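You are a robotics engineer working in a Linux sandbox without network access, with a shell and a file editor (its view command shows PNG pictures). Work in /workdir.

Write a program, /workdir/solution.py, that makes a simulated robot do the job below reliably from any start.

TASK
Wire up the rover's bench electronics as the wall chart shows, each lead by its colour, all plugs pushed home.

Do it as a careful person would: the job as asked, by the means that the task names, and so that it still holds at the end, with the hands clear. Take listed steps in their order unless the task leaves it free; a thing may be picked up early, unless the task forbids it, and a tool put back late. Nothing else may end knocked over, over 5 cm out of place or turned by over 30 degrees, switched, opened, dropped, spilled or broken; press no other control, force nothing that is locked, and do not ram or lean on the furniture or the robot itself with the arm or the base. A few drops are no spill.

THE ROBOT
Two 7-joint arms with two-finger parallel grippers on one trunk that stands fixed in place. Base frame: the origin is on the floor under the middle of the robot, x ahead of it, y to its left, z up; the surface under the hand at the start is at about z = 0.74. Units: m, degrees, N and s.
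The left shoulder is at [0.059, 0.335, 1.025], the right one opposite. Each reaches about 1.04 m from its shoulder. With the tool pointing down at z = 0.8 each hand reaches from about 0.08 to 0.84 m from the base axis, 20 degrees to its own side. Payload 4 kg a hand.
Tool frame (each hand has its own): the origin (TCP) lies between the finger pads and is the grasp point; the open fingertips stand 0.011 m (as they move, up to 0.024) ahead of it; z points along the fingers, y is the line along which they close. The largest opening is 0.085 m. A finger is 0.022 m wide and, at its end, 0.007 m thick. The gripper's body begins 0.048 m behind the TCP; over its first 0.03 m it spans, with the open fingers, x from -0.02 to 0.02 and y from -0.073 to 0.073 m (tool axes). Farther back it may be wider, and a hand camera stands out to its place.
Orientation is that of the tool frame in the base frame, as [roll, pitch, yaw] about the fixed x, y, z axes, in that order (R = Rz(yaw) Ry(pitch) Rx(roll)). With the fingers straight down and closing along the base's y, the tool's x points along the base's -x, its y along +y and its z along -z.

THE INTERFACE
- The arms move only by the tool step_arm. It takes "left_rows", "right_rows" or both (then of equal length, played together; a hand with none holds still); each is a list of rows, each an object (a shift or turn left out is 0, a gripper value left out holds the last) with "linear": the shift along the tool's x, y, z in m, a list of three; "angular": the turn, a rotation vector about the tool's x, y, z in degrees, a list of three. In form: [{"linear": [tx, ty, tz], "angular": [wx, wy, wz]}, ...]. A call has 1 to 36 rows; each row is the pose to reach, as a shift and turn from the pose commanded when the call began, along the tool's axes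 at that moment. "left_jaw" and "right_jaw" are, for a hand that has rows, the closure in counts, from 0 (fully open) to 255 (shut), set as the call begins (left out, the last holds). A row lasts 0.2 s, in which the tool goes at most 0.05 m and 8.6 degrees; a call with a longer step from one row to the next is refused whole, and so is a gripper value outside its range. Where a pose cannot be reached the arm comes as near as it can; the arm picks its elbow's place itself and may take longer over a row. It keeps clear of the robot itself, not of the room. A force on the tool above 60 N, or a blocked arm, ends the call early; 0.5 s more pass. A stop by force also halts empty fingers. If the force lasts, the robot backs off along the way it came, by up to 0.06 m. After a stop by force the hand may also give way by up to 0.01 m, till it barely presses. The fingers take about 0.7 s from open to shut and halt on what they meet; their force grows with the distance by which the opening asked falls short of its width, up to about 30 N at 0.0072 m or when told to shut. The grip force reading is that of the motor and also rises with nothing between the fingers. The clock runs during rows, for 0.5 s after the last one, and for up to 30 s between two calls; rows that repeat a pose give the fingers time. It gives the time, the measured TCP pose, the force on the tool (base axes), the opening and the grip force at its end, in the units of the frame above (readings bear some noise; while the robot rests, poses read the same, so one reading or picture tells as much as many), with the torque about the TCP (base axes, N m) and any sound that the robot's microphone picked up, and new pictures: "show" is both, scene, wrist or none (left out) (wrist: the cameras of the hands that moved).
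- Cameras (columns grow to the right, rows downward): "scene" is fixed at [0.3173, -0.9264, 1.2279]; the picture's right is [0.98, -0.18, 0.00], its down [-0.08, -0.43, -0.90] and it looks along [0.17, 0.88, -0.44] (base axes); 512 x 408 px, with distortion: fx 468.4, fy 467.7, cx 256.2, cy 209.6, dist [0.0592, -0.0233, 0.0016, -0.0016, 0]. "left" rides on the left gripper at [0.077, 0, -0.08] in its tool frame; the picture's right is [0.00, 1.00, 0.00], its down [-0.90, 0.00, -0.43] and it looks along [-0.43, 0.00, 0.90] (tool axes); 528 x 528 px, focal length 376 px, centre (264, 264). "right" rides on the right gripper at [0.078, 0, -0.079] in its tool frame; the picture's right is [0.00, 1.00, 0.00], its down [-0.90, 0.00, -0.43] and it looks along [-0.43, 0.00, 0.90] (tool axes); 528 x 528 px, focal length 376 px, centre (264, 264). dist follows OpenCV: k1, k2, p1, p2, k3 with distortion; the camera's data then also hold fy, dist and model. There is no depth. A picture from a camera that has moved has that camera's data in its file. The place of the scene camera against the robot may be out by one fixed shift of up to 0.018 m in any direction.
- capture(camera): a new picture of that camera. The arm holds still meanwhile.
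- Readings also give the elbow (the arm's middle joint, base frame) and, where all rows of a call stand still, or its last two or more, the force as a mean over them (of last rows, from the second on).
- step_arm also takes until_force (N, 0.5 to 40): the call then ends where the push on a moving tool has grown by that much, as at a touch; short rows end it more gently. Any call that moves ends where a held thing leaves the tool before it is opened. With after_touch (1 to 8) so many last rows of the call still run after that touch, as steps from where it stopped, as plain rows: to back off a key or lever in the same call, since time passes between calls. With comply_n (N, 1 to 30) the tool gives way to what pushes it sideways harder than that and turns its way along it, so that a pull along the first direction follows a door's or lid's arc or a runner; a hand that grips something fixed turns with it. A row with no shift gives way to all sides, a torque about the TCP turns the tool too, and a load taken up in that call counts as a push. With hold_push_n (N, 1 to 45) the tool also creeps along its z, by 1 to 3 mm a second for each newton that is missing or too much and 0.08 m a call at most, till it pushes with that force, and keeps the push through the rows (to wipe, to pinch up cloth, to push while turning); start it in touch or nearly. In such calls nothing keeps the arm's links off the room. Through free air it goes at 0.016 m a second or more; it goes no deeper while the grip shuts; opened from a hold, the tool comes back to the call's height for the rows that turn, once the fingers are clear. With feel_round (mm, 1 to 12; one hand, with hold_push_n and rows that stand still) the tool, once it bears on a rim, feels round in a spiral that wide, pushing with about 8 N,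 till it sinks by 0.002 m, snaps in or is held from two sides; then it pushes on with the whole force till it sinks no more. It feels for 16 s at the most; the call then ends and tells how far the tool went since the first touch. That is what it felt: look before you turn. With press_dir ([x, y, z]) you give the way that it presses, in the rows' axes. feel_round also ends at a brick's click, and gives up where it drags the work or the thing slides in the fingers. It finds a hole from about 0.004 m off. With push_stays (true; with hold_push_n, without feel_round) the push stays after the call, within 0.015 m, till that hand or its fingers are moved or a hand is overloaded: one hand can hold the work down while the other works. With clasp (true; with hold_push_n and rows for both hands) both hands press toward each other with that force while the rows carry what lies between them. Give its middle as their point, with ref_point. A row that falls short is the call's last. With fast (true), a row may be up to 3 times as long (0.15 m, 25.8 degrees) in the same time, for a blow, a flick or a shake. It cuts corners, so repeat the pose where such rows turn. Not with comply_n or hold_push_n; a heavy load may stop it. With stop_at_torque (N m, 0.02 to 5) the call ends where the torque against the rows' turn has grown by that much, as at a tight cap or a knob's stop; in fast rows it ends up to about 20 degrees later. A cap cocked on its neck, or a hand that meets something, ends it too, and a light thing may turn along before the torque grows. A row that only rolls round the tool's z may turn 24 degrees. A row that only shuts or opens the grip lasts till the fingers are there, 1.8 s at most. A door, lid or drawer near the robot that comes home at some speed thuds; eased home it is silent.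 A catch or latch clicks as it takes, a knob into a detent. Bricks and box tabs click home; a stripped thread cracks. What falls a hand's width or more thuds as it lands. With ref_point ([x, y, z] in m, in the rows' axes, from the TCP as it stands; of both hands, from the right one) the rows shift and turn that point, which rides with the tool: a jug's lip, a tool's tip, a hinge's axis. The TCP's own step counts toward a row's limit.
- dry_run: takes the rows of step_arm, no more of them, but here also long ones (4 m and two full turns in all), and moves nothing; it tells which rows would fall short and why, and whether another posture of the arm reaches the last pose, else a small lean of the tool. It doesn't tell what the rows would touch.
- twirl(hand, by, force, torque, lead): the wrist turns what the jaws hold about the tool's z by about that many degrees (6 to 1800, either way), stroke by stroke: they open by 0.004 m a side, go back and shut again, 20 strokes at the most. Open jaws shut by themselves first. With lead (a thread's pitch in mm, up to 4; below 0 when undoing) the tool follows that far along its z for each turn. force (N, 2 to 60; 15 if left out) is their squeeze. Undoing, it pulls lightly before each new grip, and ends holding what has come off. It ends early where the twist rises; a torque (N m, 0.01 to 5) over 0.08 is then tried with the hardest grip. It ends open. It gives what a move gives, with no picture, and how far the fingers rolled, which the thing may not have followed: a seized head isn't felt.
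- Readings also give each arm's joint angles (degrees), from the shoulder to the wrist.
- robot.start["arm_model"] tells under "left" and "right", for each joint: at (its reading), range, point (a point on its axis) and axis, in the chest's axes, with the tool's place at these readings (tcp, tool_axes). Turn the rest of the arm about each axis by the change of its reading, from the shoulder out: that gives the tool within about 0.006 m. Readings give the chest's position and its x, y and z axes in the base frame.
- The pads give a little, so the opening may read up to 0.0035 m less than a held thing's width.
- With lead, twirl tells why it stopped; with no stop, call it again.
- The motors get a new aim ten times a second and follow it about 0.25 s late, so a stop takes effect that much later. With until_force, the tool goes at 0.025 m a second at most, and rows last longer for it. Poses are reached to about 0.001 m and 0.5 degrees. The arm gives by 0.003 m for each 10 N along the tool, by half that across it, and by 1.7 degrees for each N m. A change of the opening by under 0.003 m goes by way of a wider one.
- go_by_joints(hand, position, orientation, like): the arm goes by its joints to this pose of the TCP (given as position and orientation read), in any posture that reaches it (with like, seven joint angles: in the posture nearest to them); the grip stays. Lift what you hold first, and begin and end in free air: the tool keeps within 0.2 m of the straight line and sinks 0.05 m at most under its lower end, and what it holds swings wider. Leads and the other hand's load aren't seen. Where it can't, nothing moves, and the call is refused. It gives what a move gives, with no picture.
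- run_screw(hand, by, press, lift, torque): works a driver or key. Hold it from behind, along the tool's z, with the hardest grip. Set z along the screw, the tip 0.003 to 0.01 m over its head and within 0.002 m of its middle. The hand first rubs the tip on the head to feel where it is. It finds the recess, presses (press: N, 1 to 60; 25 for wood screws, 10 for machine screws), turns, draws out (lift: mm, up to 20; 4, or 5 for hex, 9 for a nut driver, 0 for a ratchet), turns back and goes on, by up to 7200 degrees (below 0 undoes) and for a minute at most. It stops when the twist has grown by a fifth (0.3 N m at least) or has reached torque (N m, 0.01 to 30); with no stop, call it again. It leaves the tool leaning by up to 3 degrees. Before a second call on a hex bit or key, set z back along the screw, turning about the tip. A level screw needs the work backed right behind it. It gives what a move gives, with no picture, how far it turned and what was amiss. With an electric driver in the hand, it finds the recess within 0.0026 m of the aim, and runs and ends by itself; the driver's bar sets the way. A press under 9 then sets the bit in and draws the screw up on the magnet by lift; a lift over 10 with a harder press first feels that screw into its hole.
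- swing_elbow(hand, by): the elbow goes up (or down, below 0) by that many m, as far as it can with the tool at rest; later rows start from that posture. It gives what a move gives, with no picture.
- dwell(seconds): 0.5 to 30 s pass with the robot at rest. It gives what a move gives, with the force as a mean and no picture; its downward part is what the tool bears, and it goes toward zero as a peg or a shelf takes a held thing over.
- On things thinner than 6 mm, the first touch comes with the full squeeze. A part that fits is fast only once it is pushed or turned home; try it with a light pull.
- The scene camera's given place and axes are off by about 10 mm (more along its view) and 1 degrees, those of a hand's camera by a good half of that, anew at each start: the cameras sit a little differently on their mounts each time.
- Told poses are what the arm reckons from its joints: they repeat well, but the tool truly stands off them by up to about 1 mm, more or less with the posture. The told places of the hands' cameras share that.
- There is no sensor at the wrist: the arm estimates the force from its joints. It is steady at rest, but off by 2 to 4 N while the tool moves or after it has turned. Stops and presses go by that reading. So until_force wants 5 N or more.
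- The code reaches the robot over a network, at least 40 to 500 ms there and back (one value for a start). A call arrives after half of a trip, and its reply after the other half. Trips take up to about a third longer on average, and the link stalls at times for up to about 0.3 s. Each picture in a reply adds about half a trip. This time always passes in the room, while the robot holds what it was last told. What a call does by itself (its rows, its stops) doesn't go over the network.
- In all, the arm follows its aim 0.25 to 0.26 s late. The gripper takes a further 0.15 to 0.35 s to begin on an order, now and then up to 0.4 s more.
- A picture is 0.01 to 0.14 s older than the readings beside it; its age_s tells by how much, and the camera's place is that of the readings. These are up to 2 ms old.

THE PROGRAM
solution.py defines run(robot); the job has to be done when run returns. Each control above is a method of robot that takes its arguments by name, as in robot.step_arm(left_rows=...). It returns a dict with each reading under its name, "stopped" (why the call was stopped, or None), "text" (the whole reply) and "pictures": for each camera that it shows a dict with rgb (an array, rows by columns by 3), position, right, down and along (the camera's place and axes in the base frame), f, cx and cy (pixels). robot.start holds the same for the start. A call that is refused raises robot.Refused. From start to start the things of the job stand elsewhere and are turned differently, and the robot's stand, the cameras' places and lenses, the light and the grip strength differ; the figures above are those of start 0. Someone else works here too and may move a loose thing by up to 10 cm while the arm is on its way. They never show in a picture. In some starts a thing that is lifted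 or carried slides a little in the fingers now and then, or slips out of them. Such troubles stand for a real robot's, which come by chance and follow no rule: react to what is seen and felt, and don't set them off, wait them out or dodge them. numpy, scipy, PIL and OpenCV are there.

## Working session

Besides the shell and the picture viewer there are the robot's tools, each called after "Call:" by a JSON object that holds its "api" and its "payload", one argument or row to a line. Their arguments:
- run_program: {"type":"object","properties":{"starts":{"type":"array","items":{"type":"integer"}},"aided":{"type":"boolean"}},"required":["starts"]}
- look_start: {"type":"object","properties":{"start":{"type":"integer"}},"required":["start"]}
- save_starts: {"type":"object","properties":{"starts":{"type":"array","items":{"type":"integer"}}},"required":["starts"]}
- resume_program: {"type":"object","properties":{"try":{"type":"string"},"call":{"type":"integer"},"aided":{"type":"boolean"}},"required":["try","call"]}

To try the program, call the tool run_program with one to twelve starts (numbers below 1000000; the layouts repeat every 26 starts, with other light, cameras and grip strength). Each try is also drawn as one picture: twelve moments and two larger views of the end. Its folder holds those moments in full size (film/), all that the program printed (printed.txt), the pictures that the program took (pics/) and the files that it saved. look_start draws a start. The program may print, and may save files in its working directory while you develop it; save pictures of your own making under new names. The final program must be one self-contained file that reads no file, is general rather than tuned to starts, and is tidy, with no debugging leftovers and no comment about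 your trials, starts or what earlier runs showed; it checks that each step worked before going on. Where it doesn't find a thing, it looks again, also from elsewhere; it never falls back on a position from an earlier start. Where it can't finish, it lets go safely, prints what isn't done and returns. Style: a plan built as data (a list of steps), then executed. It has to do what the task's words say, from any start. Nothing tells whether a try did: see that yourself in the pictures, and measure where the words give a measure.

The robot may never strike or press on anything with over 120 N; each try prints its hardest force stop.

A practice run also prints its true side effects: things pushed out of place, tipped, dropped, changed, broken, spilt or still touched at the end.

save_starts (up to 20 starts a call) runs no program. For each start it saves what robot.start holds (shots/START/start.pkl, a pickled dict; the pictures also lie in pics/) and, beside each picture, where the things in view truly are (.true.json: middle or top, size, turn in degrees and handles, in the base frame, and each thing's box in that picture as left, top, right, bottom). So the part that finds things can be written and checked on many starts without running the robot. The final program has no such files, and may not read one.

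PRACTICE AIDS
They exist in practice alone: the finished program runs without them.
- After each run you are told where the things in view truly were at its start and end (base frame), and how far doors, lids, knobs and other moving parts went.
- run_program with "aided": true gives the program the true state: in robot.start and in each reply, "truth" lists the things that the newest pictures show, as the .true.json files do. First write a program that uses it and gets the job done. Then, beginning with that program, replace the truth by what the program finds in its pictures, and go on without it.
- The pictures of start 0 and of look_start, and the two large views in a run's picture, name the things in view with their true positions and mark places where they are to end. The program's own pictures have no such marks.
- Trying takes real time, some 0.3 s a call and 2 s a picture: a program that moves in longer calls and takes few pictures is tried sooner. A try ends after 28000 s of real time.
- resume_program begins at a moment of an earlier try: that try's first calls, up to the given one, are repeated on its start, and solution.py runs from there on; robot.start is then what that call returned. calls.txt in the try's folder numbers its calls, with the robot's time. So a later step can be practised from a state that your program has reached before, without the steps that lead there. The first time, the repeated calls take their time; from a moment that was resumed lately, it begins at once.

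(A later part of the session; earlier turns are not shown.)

View /workdir/v/a.jpg

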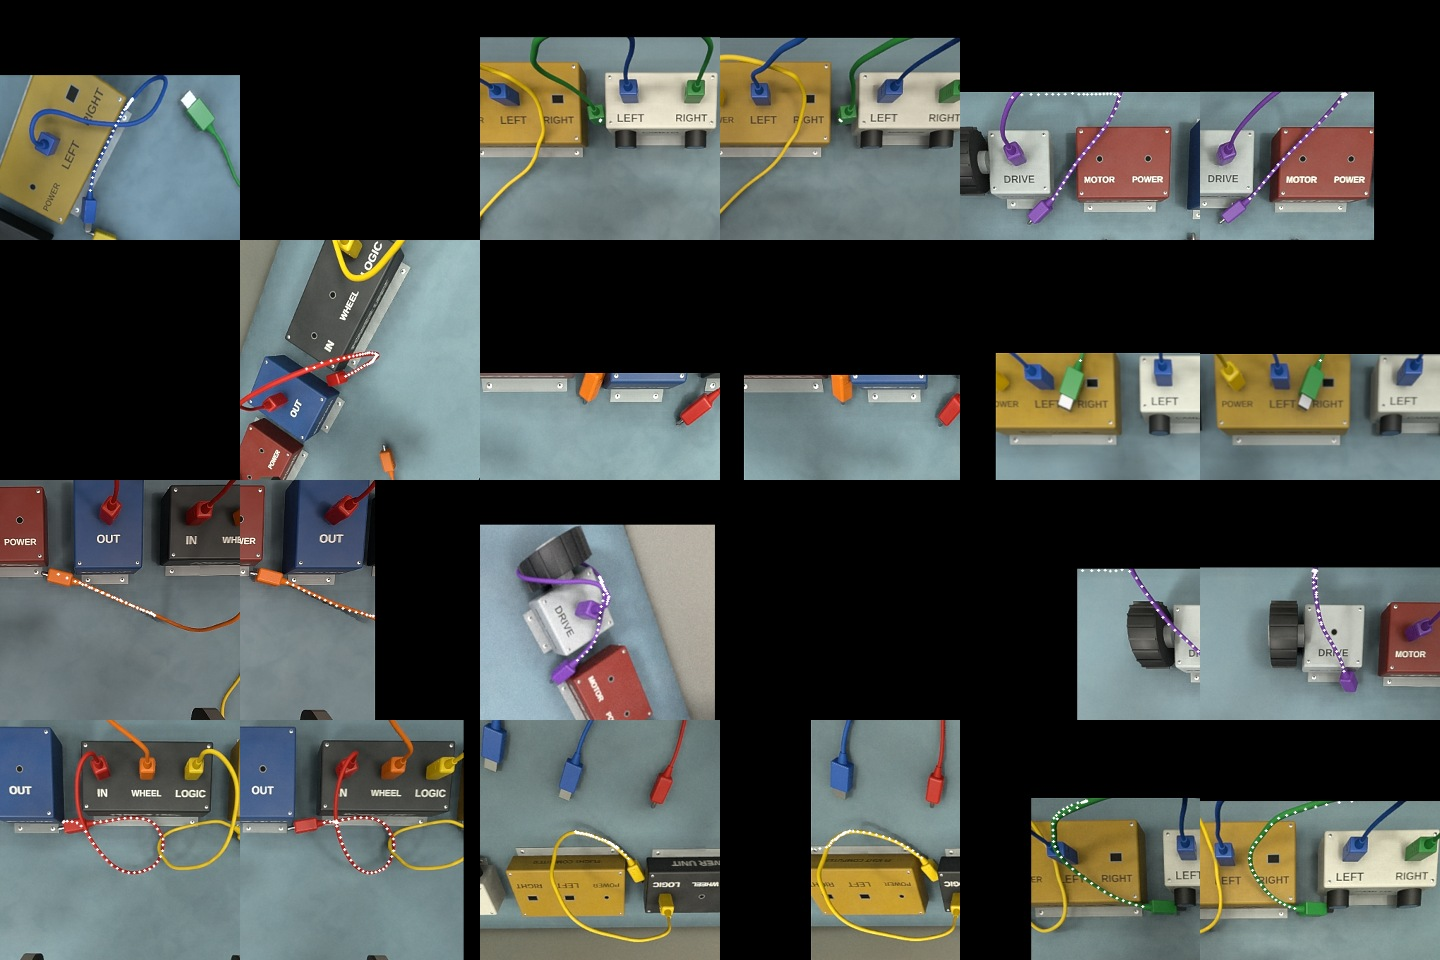

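```bash
cd /workdir && wc -l src/* && cat build.sh && cat src/p0_head.py src/p1_view.py
```

```text
  177 src/p0_head.py
  178 src/p1_view.py
  254 src/p2_plug.py
  123 src/p3_bench.py
  245 src/p4_arm.py
  180 src/p5_move.py
  316 src/p6_job.py
 1473 total
#!/bin/bash
# ./build.sh [extra files...]: concatenates the sources (and extras) into solution.py
cd /workdir; python3 - "$@" <<'P'
import glob,sys
s="\n\n\n".join(open(f).read().strip() for f in sorted(glob.glob('src/p*.py')))+"\n"
for f in sys.argv[1:]: s+=open(f).read()
compile(s,'solution.py','exec');open('solution.py','w').write(s);print(s.count('\n'),'lines')
P
"""Wire up the rover's bench electronics as the wall chart shows.

The hand cameras are calibrated on the sockets and the fingers, the chart is read, and the
leads are plugged in one by one, the uppermost first. The plugs lie flat and the sockets face
up, so each plug is gripped at a slant, turned upright in the air and pressed in till it snaps.

A pose is (position, rotation matrix) in the base frame. A plug's frame lies in the middle of
its body's front face, with z toward the metal tip and y across the faces that get gripped.
"""
from collections import Counter
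from contextlib import suppress
from dataclasses import dataclass, replace
from functools import cache, cached_property, partial
from itertools import islice, permutations, product
from operator import itemgetter
from statistics import median_low
from typing import Callable

import cv2
import numpy as np
from scipy import ndimage
from scipy.linalg import block_diag
from scipy.optimize import least_squares
from scipy.spatial.transform import Rotation

X, Y, Z = np.eye(3)
CUBE = np.array(list(product((-1, 1), repeat=3)))
CIRCLE = np.array([(np.cos(a), np.sin(a), 0) for a in np.arange(32) * np.pi / 16])
SIDE = {"left": 1, "right": -1}

# The bench. Distances along x count from the row of sockets.
TABLE_Z = 0.74
TABLE_RGB = np.array([108.0, 124.0, 126.0])
SOCKET_Z = TABLE_Z + 0.038  # first guess, until the sockets are triangulated
TO_WALL, TO_EDGE = 0.09, 0.32
UNIT_FRONT, UNIT_BACK, UNIT_SIDE = 0.051, 0.042, 0.036
WHEEL_REACH, WHEEL_HEIGHT = 0.085, 0.085
ARCH_Z = 0.965  # plugged-in leads stay below this height
TRAVEL_Z = 1.0
# How far from its lead's socket a plug is laid down: with the cable slack, and drawn out straight.
SLACK_REACH, STRAIGHT_REACH = 0.22, 0.3
# The robot's beam and mast, and the room beyond both ends of the bench, as boxes.
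SURROUNDINGS = [[[-0.2, -0.45, 0], [0.15, 0.45, 0.75]], [[-0.2, -0.06, 0], [0.04, 0.06, 1.6]],
                [[-2, 0.85, 0], [2, 2, 3]], [[-2, -2, 0], [2, -0.9, 3]]]

# The arm, and angles of its first four joints that draw it in, high above the bench.
WRIST_BEHIND, WRIST_REACH, LINK_RADIUS = 0.31, (0.255, 0.73), 0.055
DRAWN_IN = [(0, -22, 0, 112), (0, -36, 0, 112)]
FLIP_EFFORT = 1.0  # what it counts against a move that the wrist has to bend over first

# The hand: where the nearly shut fingertips end, and half their width.
FINGER_TIP, FINGER_HALF = 0.0235, 0.011
MAX_OPENING = 0.0853
# The open pads as the hand camera sees them: x of the far edge, (x, z) of the near corner.
PAD_EDGE_X, PAD_CORNER = -0.011, (0.010, 0.0083)

# Lead colours: lowest and highest hue in degrees, least saturation.
COLOURS = {
    "red": (-14, 13, 0.48),
    "orange": (14, 34, 0.50),
    "yellow": (40, 70, 0.52),
    "green": (100, 155, 0.30),
    "blue": (209, 235, 0.36),
    "purple": (250, 300, 0.30),
}


@dataclass(frozen=True)
class Shape:
    """Measures of a plug's body, and the length of its metal tip."""
    width: float
    height: float
    length: float
    rounding: float
    tip: float

    @property
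    def period(self):
        """Degrees of roll after which the body looks the same."""
        return 90 if self.width == self.height else 180

    def corners(self, inset=0):
        half = np.array([self.height, self.width, self.length]) / 2 - inset
        return CUBE * half - Z * self.length / 2


BARREL = Shape(0.0158, 0.0158, 0.0294, 0.0022, 0.0095)
USB = Shape(0.0179, 0.015, 0.030, 0.0015, 0.0125)
BOOT_LENGTH, BOOT_RADII = 0.01, (0.005, 0.003)
CABLE_LENGTH, CABLE_STEP = 0.3, 0.008


class Setback(Exception):
    """A step did not work out; the robot looks again and retries."""


class Refusal(Setback):
    """The robot turned a call down, and nothing moved."""


# ---------------------------------------------------------------- geometry

def turned(vector):
    return Rotation.from_rotvec(vector).as_matrix()


def turn_of(matrix):
    return Rotation.from_matrix(matrix).as_rotvec()


def about(axis, degrees):
    return turned(np.radians(degrees) * axis)


def unit(vector):
    return vector / np.linalg.norm(vector, axis=-1, keepdims=True)


def heading(vector):
    return np.degrees(np.arctan2(vector[1], vector[0]))


def wrapped(degrees):
    return (degrees + 180) % 360 - 180


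def tool_rotation(yaw=0, lean=0, roll=0):
    """Fingers pointing down, raised by lean toward the heading yaw, rolled about themselves."""
    return Rotation.from_euler("ZYZ", [yaw, 180 - lean, roll], degrees=True).as_matrix()


def lying(yaw, dip=0, roll=0):
    """Rotation of a plug that points to the heading yaw; with no dip or roll its x is down."""
    return Rotation.from_euler("ZYZ", [yaw, 90 + dip, roll], degrees=True).as_matrix()


def swing(origin, goal):
    """The least turn that takes one direction to another."""
    normal = np.cross(origin, goal)
    sine = np.linalg.norm(normal)
    return normal * np.arctan2(sine, origin @ goal) / max(sine, 1e-9)


def shifted(pose, shift):
    return pose[0] + shift, pose[1]


def twist(origin, goal, spin=0):
    """The roll (rad) between two rotations; a spin of 1 or -1 sets which way round it goes."""
    roll = turn_of((turned(swing(origin[:, 2], goal[:, 2])) @ origin).T @ goal)[2]
    return roll + 2 * np.pi * spin * (roll * spin < 0)


def blend(origin, goal, spin=0):
    """Poses on the way to the goal, with the fingers swinging over and rolling at once."""
    (p0, r0), (p1, r1) = origin, goal
    over, roll = swing(r0[:, 2], r1[:, 2]), twist(r0, r1, spin)
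    count = 1 + int(4 * np.hypot(np.linalg.norm(over), roll))
    return [(p0 + part * (p1 - p0), turned(part * over) @ r0 @ turned(part * roll * Z))
            for part in np.linspace(0, 1, count + 1)[1:]]


def subdivided(poses, shift, turn):
    """Poses after the first, filled in so that no step exceeds shift (m) or turn (degrees)."""
    steps = []
    for (p0, r0), (p1, r1) in zip(poses, poses[1:]):
        spin = turn_of(r0.T @ r1)
        count = max(1, np.linalg.norm(p1 - p0) / shift, np.degrees(np.linalg.norm(spin)) / turn)
        for part in np.linspace(0, 1, int(np.ceil(count)) + 1)[1:]:
            steps.append((p0 + part * (p1 - p0), r0 @ turned(part * spin)))
    return steps


def box_distance(points, boxes):
    """From each point to the nearest box; negative inside."""
    beyond = np.maximum(boxes[:, 0] - points[..., None, :], points[..., None, :] - boxes[:, 1])
    return (np.linalg.norm(beyond.clip(0), axis=-1) + np.minimum(beyond.max(-1), 0)).min(-1)
# ---------------------------------------------------------------- pictures

def sample(image, pixels):
    return ndimage.map_coordinates(image, [pixels[..., 1], pixels[..., 0]], output=float,
                                   order=1, mode="nearest")


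def grown(mask, radius):
    disc = cv2.getStructuringElement(cv2.MORPH_ELLIPSE, (2 * radius + 1,) * 2)
    return cv2.dilate(mask.astype(np.uint8), disc) > 0


class View:
    """A hand camera's picture, with the error of its mount and its colour cast taken out."""

    def __init__(self, picture, mount=np.zeros(6), gains=np.ones(3)):
        told = np.column_stack([picture["right"], picture["down"], picture["along"]])
        self.origin = picture["position"] + told @ mount[:3]
        self.axes = told @ turned(mount[3:])
        self.focal, self.centre = picture["f"], np.array([picture["cx"], picture["cy"]])
        self.rgb, self.gains = picture["rgb"], gains
        self.chromas, self.masks = {}, {}

    def project(self, points):
        local = (points - self.origin) @ self.axes
        return self.centre + self.focal * local[..., :2] / np.maximum(local[..., 2:], 0.005)

    def scale(self, points):
        """Pixels a metre at these points."""
        return self.focal / np.maximum((points - self.origin) @ self.axes[:, 2], 0.005)

    def rays(self, pixels):
        return (pixels - self.centre) / self.focal @ self.axes[:, :2].T + self.axes[:, 2]

    def on_level(self, pixels, z):
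        rays = self.rays(pixels)
        return self.origin + rays * (z - self.origin[2]) / np.minimum(rays[..., 2:], -0.01)

    def shows(self, pixels, margin=3):
        size = np.array(self.rgb.shape[1::-1])
        return ((pixels >= margin) & (pixels < size - margin)).all(-1)

    def hull(self, points):
        """Mask of the convex body that the points span."""
        mask = np.zeros(self.rgb.shape[:2], np.uint8)
        outline = cv2.convexHull(self.project(points).round().astype(np.int32))
        return cv2.fillConvexPoly(mask, outline, 1) > 0

    @cached_property
    def grey(self):
        return cv2.GaussianBlur(self.rgb.astype(np.float32).mean(2), (0, 0), 0.6)

    @cached_property
    def hsv(self):
        smooth = cv2.GaussianBlur((self.rgb * self.gains).astype(np.float32), (0, 0), 0.7)
        return cv2.split(cv2.cvtColor(smooth, cv2.COLOR_RGB2HSV))

    def chroma(self, colour):
        """How much of the colour each pixel holds."""
        if colour not in self.chromas:
            hue = np.radians(np.mean(COLOURS[colour][:2]) - np.array([0, 120, 240]))
            weights = (self.gains * np.cos(hue)).astype(np.float32)
            self.chromas[colour] = cv2.GaussianBlur(self.rgb @ weights, (0, 0), 0.7)
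        return self.chromas[colour]

    def mask(self, colour):
        if colour not in self.masks:
            low, high, least = COLOURS[colour]
            hue, saturation, value = self.hsv
            self.masks[colour] = (((hue - low) % 360 < high - low) & (saturation > least)
                                  & (saturation * value > 14))
        return self.masks[colour]


def sight_sockets(view):
    """Dark holes with a light rim in a plain surface, as (pixel, shape of the plug that fits)."""
    radii = {BARREL: np.full(32, 0.003),
             USB: 1 / np.maximum(abs(CIRCLE[:, 0]) / 0.0043, abs(CIRCLE[:, 1]) / 0.0064)}

    def ring(middle, radius):
        return sample(view.grey, view.project(middle + CIRCLE * radius[..., None]))

    found = []
    for level in (14, 19, 25, 33, 43, 55, 70, 90):
        dark = (view.grey < level).astype(np.uint8)
        for contour in cv2.findContours(dark, cv2.RETR_LIST, cv2.CHAIN_APPROX_NONE)[0]:
            if not 5 <= len(contour) <= 200:
                continue
            outline = view.on_level(contour[:, 0], SOCKET_Z)
            middle, (depth, width, _) = outline.mean(0), np.ptp(outline, axis=0)
            if not (0.002 < depth < 0.012 and 0.002 < width < 0.016):
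                continue
            if any(np.linalg.norm(middle - other) < 0.005 for other, _ in found):
                continue
            shape = USB if width > 0.009 else BARREL
            radius = radii[shape]
            hole = ring(middle, 0.4 * radius)
            rim = ring(middle, radius + [[0], [0.0005], [0.001]]).max(0)
            around = ring(middle, radius + [[0.003], [0.0045], [0.006]])
            contrast = np.median(rim) - hole.mean()
            if (contrast < 15 or rim.min() - hole.max() < 0.4 * contrast
                    or around.std() > 0.12 * contrast or hole.mean() > 0.85 * around.mean()
                    or not view.shows(view.project(middle + 0.009 * CIRCLE)).all()):
                continue
            offsets = np.linspace(-0.002, 0.001, 61)
            for _ in range(3):
                profiles = ring(middle, radius + offsets[:, None])
                edges = offsets[np.argmax(profiles > (profiles.max(0) + hole.mean()) / 2, 0)]
                middle = middle + 1.8 * (CIRCLE * edges[:, None]).mean(0)
            found.append((middle, shape))
    return [(view.project(middle), shape) for middle, shape in found]


def sight_pads(views):
    """For each open finger: pixels along its pad's far edge, and the row of its near corner."""
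    brightest = np.max([view.grey for view in views], 0)
    limit = 0.45 * np.median(brightest[250:450, 200:330])

    def dark_length(profile):
        dark, light = profile[:2].mean(), profile[-2:].mean()
        return np.clip((light - profile) / max(light - dark, 1), 0, 1).sum() - 0.5

    pads = {}
    for side in (-1, 1):
        half = brightest[:, ::-side][:, :250]
        labels, _ = ndimage.label(ndimage.binary_opening(half[:, :240] < limit, np.ones((3, 3))))
        finger = labels == 1 + np.bincount(labels[400:].ravel())[1:].argmax()
        top, inner = np.argmax(finger.any(1)), 239 - np.argmax(finger[:, ::-1], 1)
        edge = np.array([(inner[v] - 3 + dark_length(half[v, inner[v] - 3:inner[v] + 5]), v)
                         for v in range(top + 72, min(top + 120, len(half)), 4)])
        if side > 0:
            edge[:, 0] = brightest.shape[1] - 1 - edge[:, 0]
        upper = np.argmax(finger, 0)
        corner = np.median([upper[u] + 3 - dark_length(half[upper[u] + 3:upper[u] - 5:-1, u])
                            for u in range(inner[top + 6] - 16, inner[top + 6] - 5)])
        pads[side] = edge, corner
    return pads


def pad_errors(view, tool, pads):
    """Pixels by which the pads are seen off where the view expects them."""
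    position, rotation = tool
    errors = []
    for side, (edge, corner) in pads.items():
        y = side * MAX_OPENING / 2
        marks = np.array([[PAD_EDGE_X, y, 0], [PAD_EDGE_X, y, -0.02],
                          [PAD_CORNER[0], y + side * 0.003, PAD_CORNER[1]]])
        near, far, tip = view.project(position + marks @ rotation.T)
        along = unit(far - near)
        errors += [np.median((edge - near) @ [along[1], -along[0]]), tip[1] - corner]
    return errors


def sight_wiring(view):
    """Colours of the lines that leave the chart's terminals, from left to right."""
    names = list(COLOURS)
    labels = sum((index + 1) * view.mask(name) for index, name in enumerate(names))
    if view.axes[1, 0] > 0:
        labels = labels[:, ::-1]
    votes = Counter()
    for row in labels:
        runs = np.split(row, np.flatnonzero(np.diff(row)) + 1)
        lines = tuple(names[run[0] - 1] for run in runs if run[0] and 2 <= len(run) <= 14)
        if set(Counter(lines).values()) == {2}:
            votes[lines] += 1
    steady = [lines for lines, count in votes.items() if count >= 5]
    return max(steady, key=lambda lines: (len(lines), votes[lines]), default=())


def lies_over(upper, lower):
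    """How many pixels of one lead's mask interrupt the other lead's cable."""
    def pieces(mask, other, least):
        labels, _ = ndimage.label(mask, np.ones((3, 3)))
        near = (labels == label for label in np.unique(labels[mask & grown(other, 3)]))
        return [piece for piece in near if piece.sum() > least]

    touched = sum(grown(piece, 7).astype(int) for piece in pieces(lower, upper, 25))
    return sum(int((piece & (touched >= 2)).sum()) for piece in pieces(upper, lower, 60))
```

```bash
cd /workdir && cat src/p2_plug.py src/p3_bench.py
```

```text
# ---------------------------------------------------------------- plugs

# How far a fit may move a plug: along (m) and about (rad) its x, y and z.
LOOSE = (0.01, 0.01, 0.01, 0.4, 0.4, 0.5)
FLAT = (0.0001, 0.01, 0.01, 0.4, 0.002, 0.002)
GRIPPED = (0.001, 0.0003, 0.0008, 0.003, 0.04, 0.02)
PINNED = (0.0003, 0.0003, 0.0003, 0.01, 0.01, 0.01)


@dataclass(frozen=True, eq=False)
class Plug:
    colour: str
    shape: Shape
    position: np.ndarray
    rotation: np.ndarray
    match: float = 0.0  # the share of its outline that the pictures bear out

    def place(self, points):
        return self.position + points @ self.rotation.T

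    def along(self, distances):
        return self.place(np.multiply.outer(distances, Z))

    @property
    def middle(self):
        return self.along(-self.shape.length / 2)

    @property
    def lowest(self):
        shape = self.shape
        return min(self.place(shape.corners(shape.rounding))[:, 2].min() - shape.rounding,
                   self.along([shape.tip, -shape.length - BOOT_LENGTH])[:, 2].min() - 0.002)

    @property
    def yaw(self):
        return heading(self.rotation[:, 2])

    @property
    def dip(self):
        return -np.degrees(np.arcsin(self.rotation[2, 2].clip(-1, 1)))

    @property
    def roll(self):
        roll, period = heading(self.rotation[2] * [-1, 1, 0]), self.shape.period
        return (roll + period / 2) % period - period / 2

    @property
    def on_edge(self):
        return self.shape is USB and abs(self.roll) > 47

    def is_at(self, other):
        return np.linalg.norm(self.middle - other.middle) < 0.014

    def nudged(self, change):
        """Shifted along, and turned about, its own axes through its middle."""
        rotation = self.rotation @ turned(change[3:])
        front = self.middle + self.rotation @ change[:3] + rotation[:, 2] * self.shape.length / 2
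        return replace(self, position=front, rotation=rotation)

    def carried(self, origin, goal):
        """Where it gets to when the tool that holds it goes from one pose to another."""
        turn = goal[1] @ origin[1].T
        return replace(self, position=goal[0] + turn @ (self.position - origin[0]),
                       rotation=turn @ self.rotation)


def outline(plug, view):
    """Points inside the plug, their depth under its outline, and the outline's normals."""
    shape, scale = plug.shape, view.scale(plug.middle)

    def part(points, depth):
        """Marks along the outline of a convex part, and how far outside it a pixel lies."""
        flat = view.project(plug.place(points))
        ring = cv2.convexHull(flat.astype(np.float32), returnPoints=False)[:, 0]
        sides = flat[np.roll(ring, -1)] - flat[ring]
        normals = unit(sides) @ [[0, -1], [1, 0]]
        counts = (np.linalg.norm(sides, axis=1) / (0.0015 * scale)).astype(int)
        marks = np.vstack([np.linspace([*points[a], depth, *normal], [*points[b], depth, *normal], count)
                           for a, b, normal, count in zip(ring, np.roll(ring, -1), normals, counts)])
        return marks, lambda at: ((at[:, None] - flat[ring]) * normals).sum(-1).max(1) / scale - depth

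    def cone(*rings):
        return np.vstack([radius * CIRCLE - (shape.length + back) * Z for back, radius in rings])

    body, off_body = part(shape.corners(shape.rounding), shape.rounding)
    boot, off_boot = part(cone((0, BOOT_RADII[0]), (BOOT_LENGTH, BOOT_RADII[1])), 0)
    _, off_cable = part(cone((BOOT_LENGTH, 0.002), (BOOT_LENGTH + 0.015, 0.005)), 0)
    points, depths, normals = np.split(np.vstack([body, boot]), [3, 4], 1)
    pixels = view.project(plug.place(points)) + normals * depths * scale
    seen = np.r_[off_boot(pixels[:len(body)]), off_body(pixels[len(body):])] > 0.001
    seen &= (off_cable(pixels) > 0.0005) & view.shows(pixels)
    return points[seen], depths[seen, 0], normals[seen]


def colour_edges(view, colour, pixels, normals, reach):
    """Where the colour ends along each normal, and whether it ends clearly there."""
    offsets = np.arange(-reach - 2, reach + 2.1, 0.5)
    lines = pixels[:, None] + normals[:, None] * offsets[:, None]
    amount = sample(view.chroma(colour), lines)
    purity = amount / (sample(view.hsv[2], lines) + 20)
    fall = purity[:, :-6] - purity[:, 6:]
    best = np.argmax(fall * np.exp(-(offsets[3:-3] / reach) ** 2), 1)
    between = offsets[1:] - 0.25
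    weights = (-np.diff(amount)).clip(1e-6) * (abs(between - offsets[best + 3, None]) < 2)
    edges = pixels + normals * (weights @ between / weights.sum(1))[:, None]
    return edges, fall[np.arange(len(best)), best] > 0.06


def fit_plug(guess, views, slack):
    """Lay the plug's outline onto the edges of its colour; slack bounds the change of pose.

    Each picture may be off by a pixel or so, and shade may make the plug look narrower in it.
    """
    views = [view for view in views if view.shows(view.project(guess.middle), 10)]

    def misses(change):
        plug = guess.nudged(change)
        rows = [change / slack, [min(0, plug.lowest - TABLE_Z) / 0.0005]]
        for view, points, depths, normals, edges in marks:
            places = plug.place(points)
            rows.append(((view.project(places) - edges) * normals).sum(1)
                        + depths * view.scale(places))
        return np.concatenate(rows)

    def flaw_effects(normals):
        return np.column_stack([normals, normals[:, 0] ** 2])

    change, flaws = np.zeros(6), np.zeros((len(views), 3))
    for reach in (0.006, 0.004, 0.003, 0.002, 0.0015):
        plug, marks, count = guess.nudged(change), [], 0
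        for view, flaw in zip(views, flaws):
            points, depths, normals = outline(plug, view)
            scale = view.scale(plug.middle)
            outward = depths * scale + flaw_effects(normals) @ flaw
            pixels = view.project(plug.place(points)) + normals * outward[:, None]
            edges, clear = colour_edges(view, plug.colour, pixels, normals, max(2, reach * scale))
            marks.append((view, points[clear], depths[clear], normals[clear], edges[clear]))
            count += len(points)
        effects = block_diag(np.zeros((7, 0)), *(flaw_effects(mark[3]) for mark in marks))
        damping = np.diag(np.r_[np.zeros(6), np.ones(flaws.size)])
        for _ in range(3):
            plain = misses(change)
            errors = plain + effects @ flaws.ravel()
            slopes = np.column_stack([(misses(change + 1e-5 * step) - plain) / 1e-5
                                      for step in np.eye(6)] + [effects])
            weighted = slopes.T * np.r_[np.ones(7), 1 / (1 + (errors[7:] / (400 * reach)) ** 2)]
            solution = np.linalg.solve(weighted @ slopes + damping, -weighted @ plain)
            change, flaws = change + solution[:6], solution[6:].reshape(-1, 3)
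    errors = (misses(change) + effects @ flaws.ravel())[7:]
    match = np.exp(-errors ** 2).sum() / max(count, 1) - 0.002 * (flaws ** 2).sum()
    return replace(guess.nudged(change), match=match)


def fit_loose(guess, views):
    """The best fit over the ways in which a plug may lie; square on the mat wins a near tie."""
    def turned_to(*angles):
        return guess.nudged(np.r_[0, 0, 0, turn_of(guess.rotation.T @ lying(*angles))])

    def resting(roll, height):
        position = np.r_[best.position[:2], TABLE_Z + height / 2]
        return fit_plug(replace(best, position=position, rotation=lying(best.yaw, 0, roll)), views, FLAT)

    shape, dips = guess.shape, {0, 25 * round(guess.dip / 25) or 25}
    fits = [fit_plug(turned_to(guess.yaw, dip, roll), views, LOOSE)
            for dip in dips for roll in range(0, shape.period, 45)]
    best = max(fits, key=lambda plug: plug.match - 0.001 * abs(plug.dip))
    square = max(map(resting, range(0, shape.period, 90), (shape.height, shape.width)),
                 key=lambda plug: plug.match)
    return square if square.match > best.match - 0.03 else best


def fit_held(expected, view):
    """The plug between the fingers, where it may have slid; a poorer fit than the last is unsafe."""
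    fit = fit_plug(expected, [view], GRIPPED)
    return fit if fit.match > max(0.5, expected.match - 0.06) else expected


def cable_beside(plug, view):
    """Whether another lead runs where the fingertips come down."""
    probes = np.array(list(product([0.005], (-0.02, -0.016, -0.012, 0.012, 0.016, 0.02),
                                   np.arange(-0.03, 0, 0.003))))
    pixels = view.project(plug.position + probes @ lying(plug.yaw, plug.dip).T)
    cables = np.any([view.mask(colour) for colour in COLOURS if colour != plug.colour], 0)
    return sample(cables, pixels).sum() > 2


def guess_plugs(colour, shape, views, ignored):
    """Rough poses for the thick parts of a lead; ignored(view) masks what else has its colour."""
    back = -shape.length / 2
    inside = [(0, y, z) for y in (-0.005, 0.005) for z in (-0.011, 0, 0.011)]
    inside += [(0, 0, back - z) for z in (0.004, 0.007, 0.01, 0.013, 0.016, 0.02)]
    beside = [(0, y, z) for y in (-0.014, 0.014) for z in (-0.022, -0.01, 0.01)] + [(0, 0, 0.022)]
    signs = np.r_[np.ones(len(inside)), -np.ones(len(beside))]
    angles = np.array(list(product(range(0, 360, 10), (0, 30, -30, 60))))
    rotations = np.array([lying(*pair) for pair in angles])
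    probes = np.array(inside + beside) @ rotations.transpose(0, 2, 1)
    heights = np.arange(0.008, 0.07, 0.005)
    handicap = 2 * heights[:, None] + 0.002 * abs(angles[:, 1])
    evidence = [np.where(ignored(view), 0, 2.0 * view.mask(colour) - 1) for view in views]
    guesses = []
    for view, signed in zip(views, evidence):
        thickness = ndimage.distance_transform_edt(np.pad(signed > 0, 1))[1:-1, 1:-1]
        pixels = np.argwhere(thickness > 2)[:, ::-1]
        sizes = sample(thickness, pixels) / view.scale(view.on_level(pixels, TABLE_Z + 0.008))
        cores = np.zeros(signed.shape, np.uint8)
        cores[tuple(pixels[sizes > 0.0058].T[::-1])] = 1
        for pixel in cv2.connectedComponentsWithStats(cores)[3][1:]:
            middles = np.array([view.on_level(pixel, TABLE_Z + height) for height in heights])
            total, witnesses = 0, 0
            for other, other_signed in zip(views, evidence):
                places = other.project(middles[:, None, None] + probes)
                votes = sample(other_signed, places) * other.shows(places)
                total, witnesses = total + votes @ signs, witnesses + abs(votes).sum(-1)
            scores = total / np.maximum(witnesses, len(signs)) - handicap
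            level, turn = np.unravel_index(scores.argmax(), scores.shape)
            front = middles[level] - back * rotations[turn][:, 2]
            guesses.append(Plug(colour, shape, front, rotations[turn], scores.max()))
    return distinct(guess for guess in guesses if guess.match > 0.1)


def trace_cable(plug, views, ignored):
    """Points along the plug's cable, as far as the views show it, found by a beam search."""
    bends = np.vstack([np.zeros(3)] + [bend * CIRCLE[::4] for bend in (0.12, 0.26, 0.45)])
    evidence = []
    for view in views:
        mask = view.mask(plug.colour)
        off = ndimage.distance_transform_edt(~mask) - ndimage.distance_transform_edt(mask)
        nearness = 1 / (1 + ((off + 2).clip(0) / 4) ** 2)
        evidence.append(np.where(ignored(view) | (view.hsv[2] < 40), 0.5, nearness))
    paths = plug.along([[-plug.shape.length - BOOT_LENGTH]])
    frames, scores = (plug.rotation @ about(X, 180))[None], np.zeros((1, 1))
    for _ in range(round(CABLE_LENGTH / CABLE_STEP)):
        frames = (frames[:, None] @ turned(bends)).reshape(-1, 3, 3)
        parents, turns = np.divmod(np.arange(len(frames)), len(bends))
        ends = paths[parents, -1] + CABLE_STEP * frames[:, :, 2]
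        gains = -(bends[turns] ** 2).sum(1) - 100 * (TABLE_Z - ends[:, 2]).clip(0)
        for view, nearness in zip(views, evidence):
            pixels = view.project(ends)
            gains += np.where(view.shows(pixels), sample(nearness, pixels) - 0.5, 0) / 2
        ranked = np.argsort(-scores.sum(1)[parents] - gains)
        cells = np.round((ends + CABLE_STEP * frames[:, :, 2])[ranked] / 0.003)
        kept = ranked[np.sort(np.unique(cells, axis=0, return_index=True)[1])[:250]]
        paths = np.hstack([paths[parents[kept]], ends[kept, None]])
        frames, scores = frames[kept], np.hstack([scores[parents[kept]], gains[kept, None]])
    return paths[0, :1 + np.argmax(np.cumsum(scores[0] - 0.15))]


def distinct(plugs):
    """The plugs, best match first, without those that lie where a better one does."""
    kept = []
    for plug in sorted(plugs, key=lambda plug: -plug.match):
        if not any(map(plug.is_at, kept)):
            kept.append(plug)
    return kept
# ---------------------------------------------------------------- the bench

@dataclass(eq=False)
class Socket:
    position: np.ndarray
    shape: Shape
    colour: str = ""
    filled: bool = False
    spin: int = 1  # which way round its plug was turned on the way in


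def calibrate(shots):
    """Adjust camera mounts and sockets together; shots are (hand, picture, pose), jaws open."""
    pads = {hand: sight_pads([View(picture) for owner, picture, _ in shots if owner == hand])
            for hand in SIDE}

    def unpack(values):
        mounts = dict(zip(SIDE, values[:12].reshape(2, 6)))
        views = [View(picture, mounts[hand]) for hand, picture, _ in shots]
        return mounts, views, values[12:].reshape(-1, 3)

    def mount_misses(values):
        errors = {hand: [] for hand in SIDE}
        for view, (hand, _, pose) in zip(unpack(values)[1], shots):
            errors[hand].append(pad_errors(view, pose, pads[hand]))
        return np.concatenate([*(np.mean(rows, 0) / 0.5 for rows in errors.values()),
                               values[:12] / np.tile(np.repeat([0.005, 0.007], 3), 2)])

    rough = least_squares(mount_misses, np.zeros(12), x_scale=0.001).x
    sightings = [(index, pixel, shape, view.on_level(pixel, SOCKET_Z))
                 for index, view in enumerate(unpack(rough)[1])
                 for pixel, shape in sight_sockets(view)]
    if not sightings:
        raise Setback("no sockets in sight")
    row_x = median_low(place[0] for *_, place in sightings)
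    in_row = sorted((s for s in sightings if abs(s[3][0] - row_x) < 0.02), key=lambda s: -s[3][1])
    indices, pixels, shapes, places = (np.array(column) for column in zip(*in_row))
    groups = np.r_[0, np.cumsum(-np.diff(places[:, 1]) > 0.022)]

    def misses(values):
        _, views, points = unpack(values)
        seen = [views[index].project(points[group]) for index, group in zip(indices, groups)]
        return np.concatenate([(seen - pixels).ravel() / 0.5, mount_misses(values),
                               (points[:, 2] - SOCKET_Z) / 0.02])

    first = [np.median(places[groups == group], 0) for group in range(groups[-1] + 1)]
    fit = least_squares(misses, np.r_[rough, np.ravel(first)], loss="soft_l1",
                        x_scale=0.001, max_nfev=40)
    mounts, _, points = unpack(fit.x)
    sound = abs(fit.fun[:pixels.size]).reshape(-1, 2).max(1) < 4
    votes = [Counter(shapes[sound & (groups == group)]) for group in range(len(points))]
    return mounts, [Socket(point, vote.most_common(1)[0][0])
                    for point, vote in zip(points, votes) if sum(vote.values()) >= 2]


def white_balance(views, sockets):
    """Channel gains that give the mat in front of the sockets its known colour."""
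    spots = np.array([[socket.position[0] - ahead, socket.position[1], TABLE_Z]
                      for socket in sockets for ahead in np.arange(0.09, 0.28, 0.005)])
    colours = []
    for view in views:
        pixels = view.project(spots)
        columns, rows = pixels[view.shows(pixels) & (pixels[:, 1] < 300)].astype(int).T
        colours += list(view.rgb[rows, columns])
    return TABLE_RGB / np.median(colours, 0)


class Bench:
    """The row of sockets, from left to right, and what stands in the hands' way."""

    def __init__(self, sockets):
        self.sockets = sockets
        places = np.array([socket.position for socket in sockets])
        self.x, self.y = np.median(places[:, 0]), (places[0, 1] + places[-1, 1]) / 2
        self.yaw = -np.degrees(np.polyfit(places[:, 1], places[:, 0], 1)[0])
        self.units = [[[x - UNIT_FRONT, y - UNIT_SIDE, TABLE_Z], [x + UNIT_BACK, y + UNIT_SIDE, z]]
                      for x, y, z in places]
        x, y, _ = places[0]
        self.fixtures = self.units + SURROUNDINGS + [
            [[x - UNIT_FRONT, y + UNIT_SIDE, TABLE_Z],
             [x + UNIT_BACK, y + WHEEL_REACH, TABLE_Z + WHEEL_HEIGHT]],
            [[self.x - TO_EDGE, -2, 0], [2, 2, TABLE_Z]],
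            [[self.x + TO_WALL, -2, 0], [2, 2, 3]]]

    def of(self, colour, filled):
        return [s for s in self.sockets if s.colour == colour and s.filled == filled]

    def standing(self):
        """Boxes around the plugs that are in."""
        return [s.position + np.array([[-0.011, -0.011, 0], [0.011, 0.011, 0.05]])
                for s in self.sockets if s.filled]

    def arches(self):
        """Boxes around the cables of finished leads and behind them, where a hand would hook on."""
        ends = [[socket.position for socket in self.of(colour, True)] for colour in COLOURS]
        return [[[right[0], right[1], right[2] + 0.06],
                 [2, left[1], ARCH_Z - 0.25 * (left[1] - right[1])]]
                for left, right in (pair for pair in ends if len(pair) == 2)]

    def obstacles(self, more=()):
        """What is solid, and any more boxes; each is (low corner, high corner)."""
        return np.array(self.fixtures + self.standing() + list(more))

    def travel_obstacles(self):
        """What is solid, and all the room that cables may take up."""
        return self.obstacles([[[self.x - TO_EDGE, -2, 0], [2, 2, ARCH_Z - 0.03]]])

    def lookalikes(self, colour, view):
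        """Mask of what may have a lead's colour without being a loose plug."""
        pixels = np.indices(view.rgb.shape[1::-1]).T
        mask = view.on_level(pixels, TABLE_Z + 0.06)[..., 0] > self.x + TO_WALL
        coloured = view.mask(colour)
        for low, high in np.array(self.units + self.standing()):
            region = view.hull(np.where(CUBE < 0, low, high))
            if (coloured & region).sum() > 0.15 * region.sum():
                mask |= grown(region, 3)
        return mask

    def loose_plugs(self, colour, views):
        shape = next(socket.shape for socket in self.sockets if socket.colour == colour)
        guesses = guess_plugs(colour, shape, views, partial(self.lookalikes, colour))
        fits = [fit_loose(guess, views) for guess in guesses[:4]]
        return distinct(plug for plug in fits if plug.match > 0.5)[:len(self.of(colour, False))]
```

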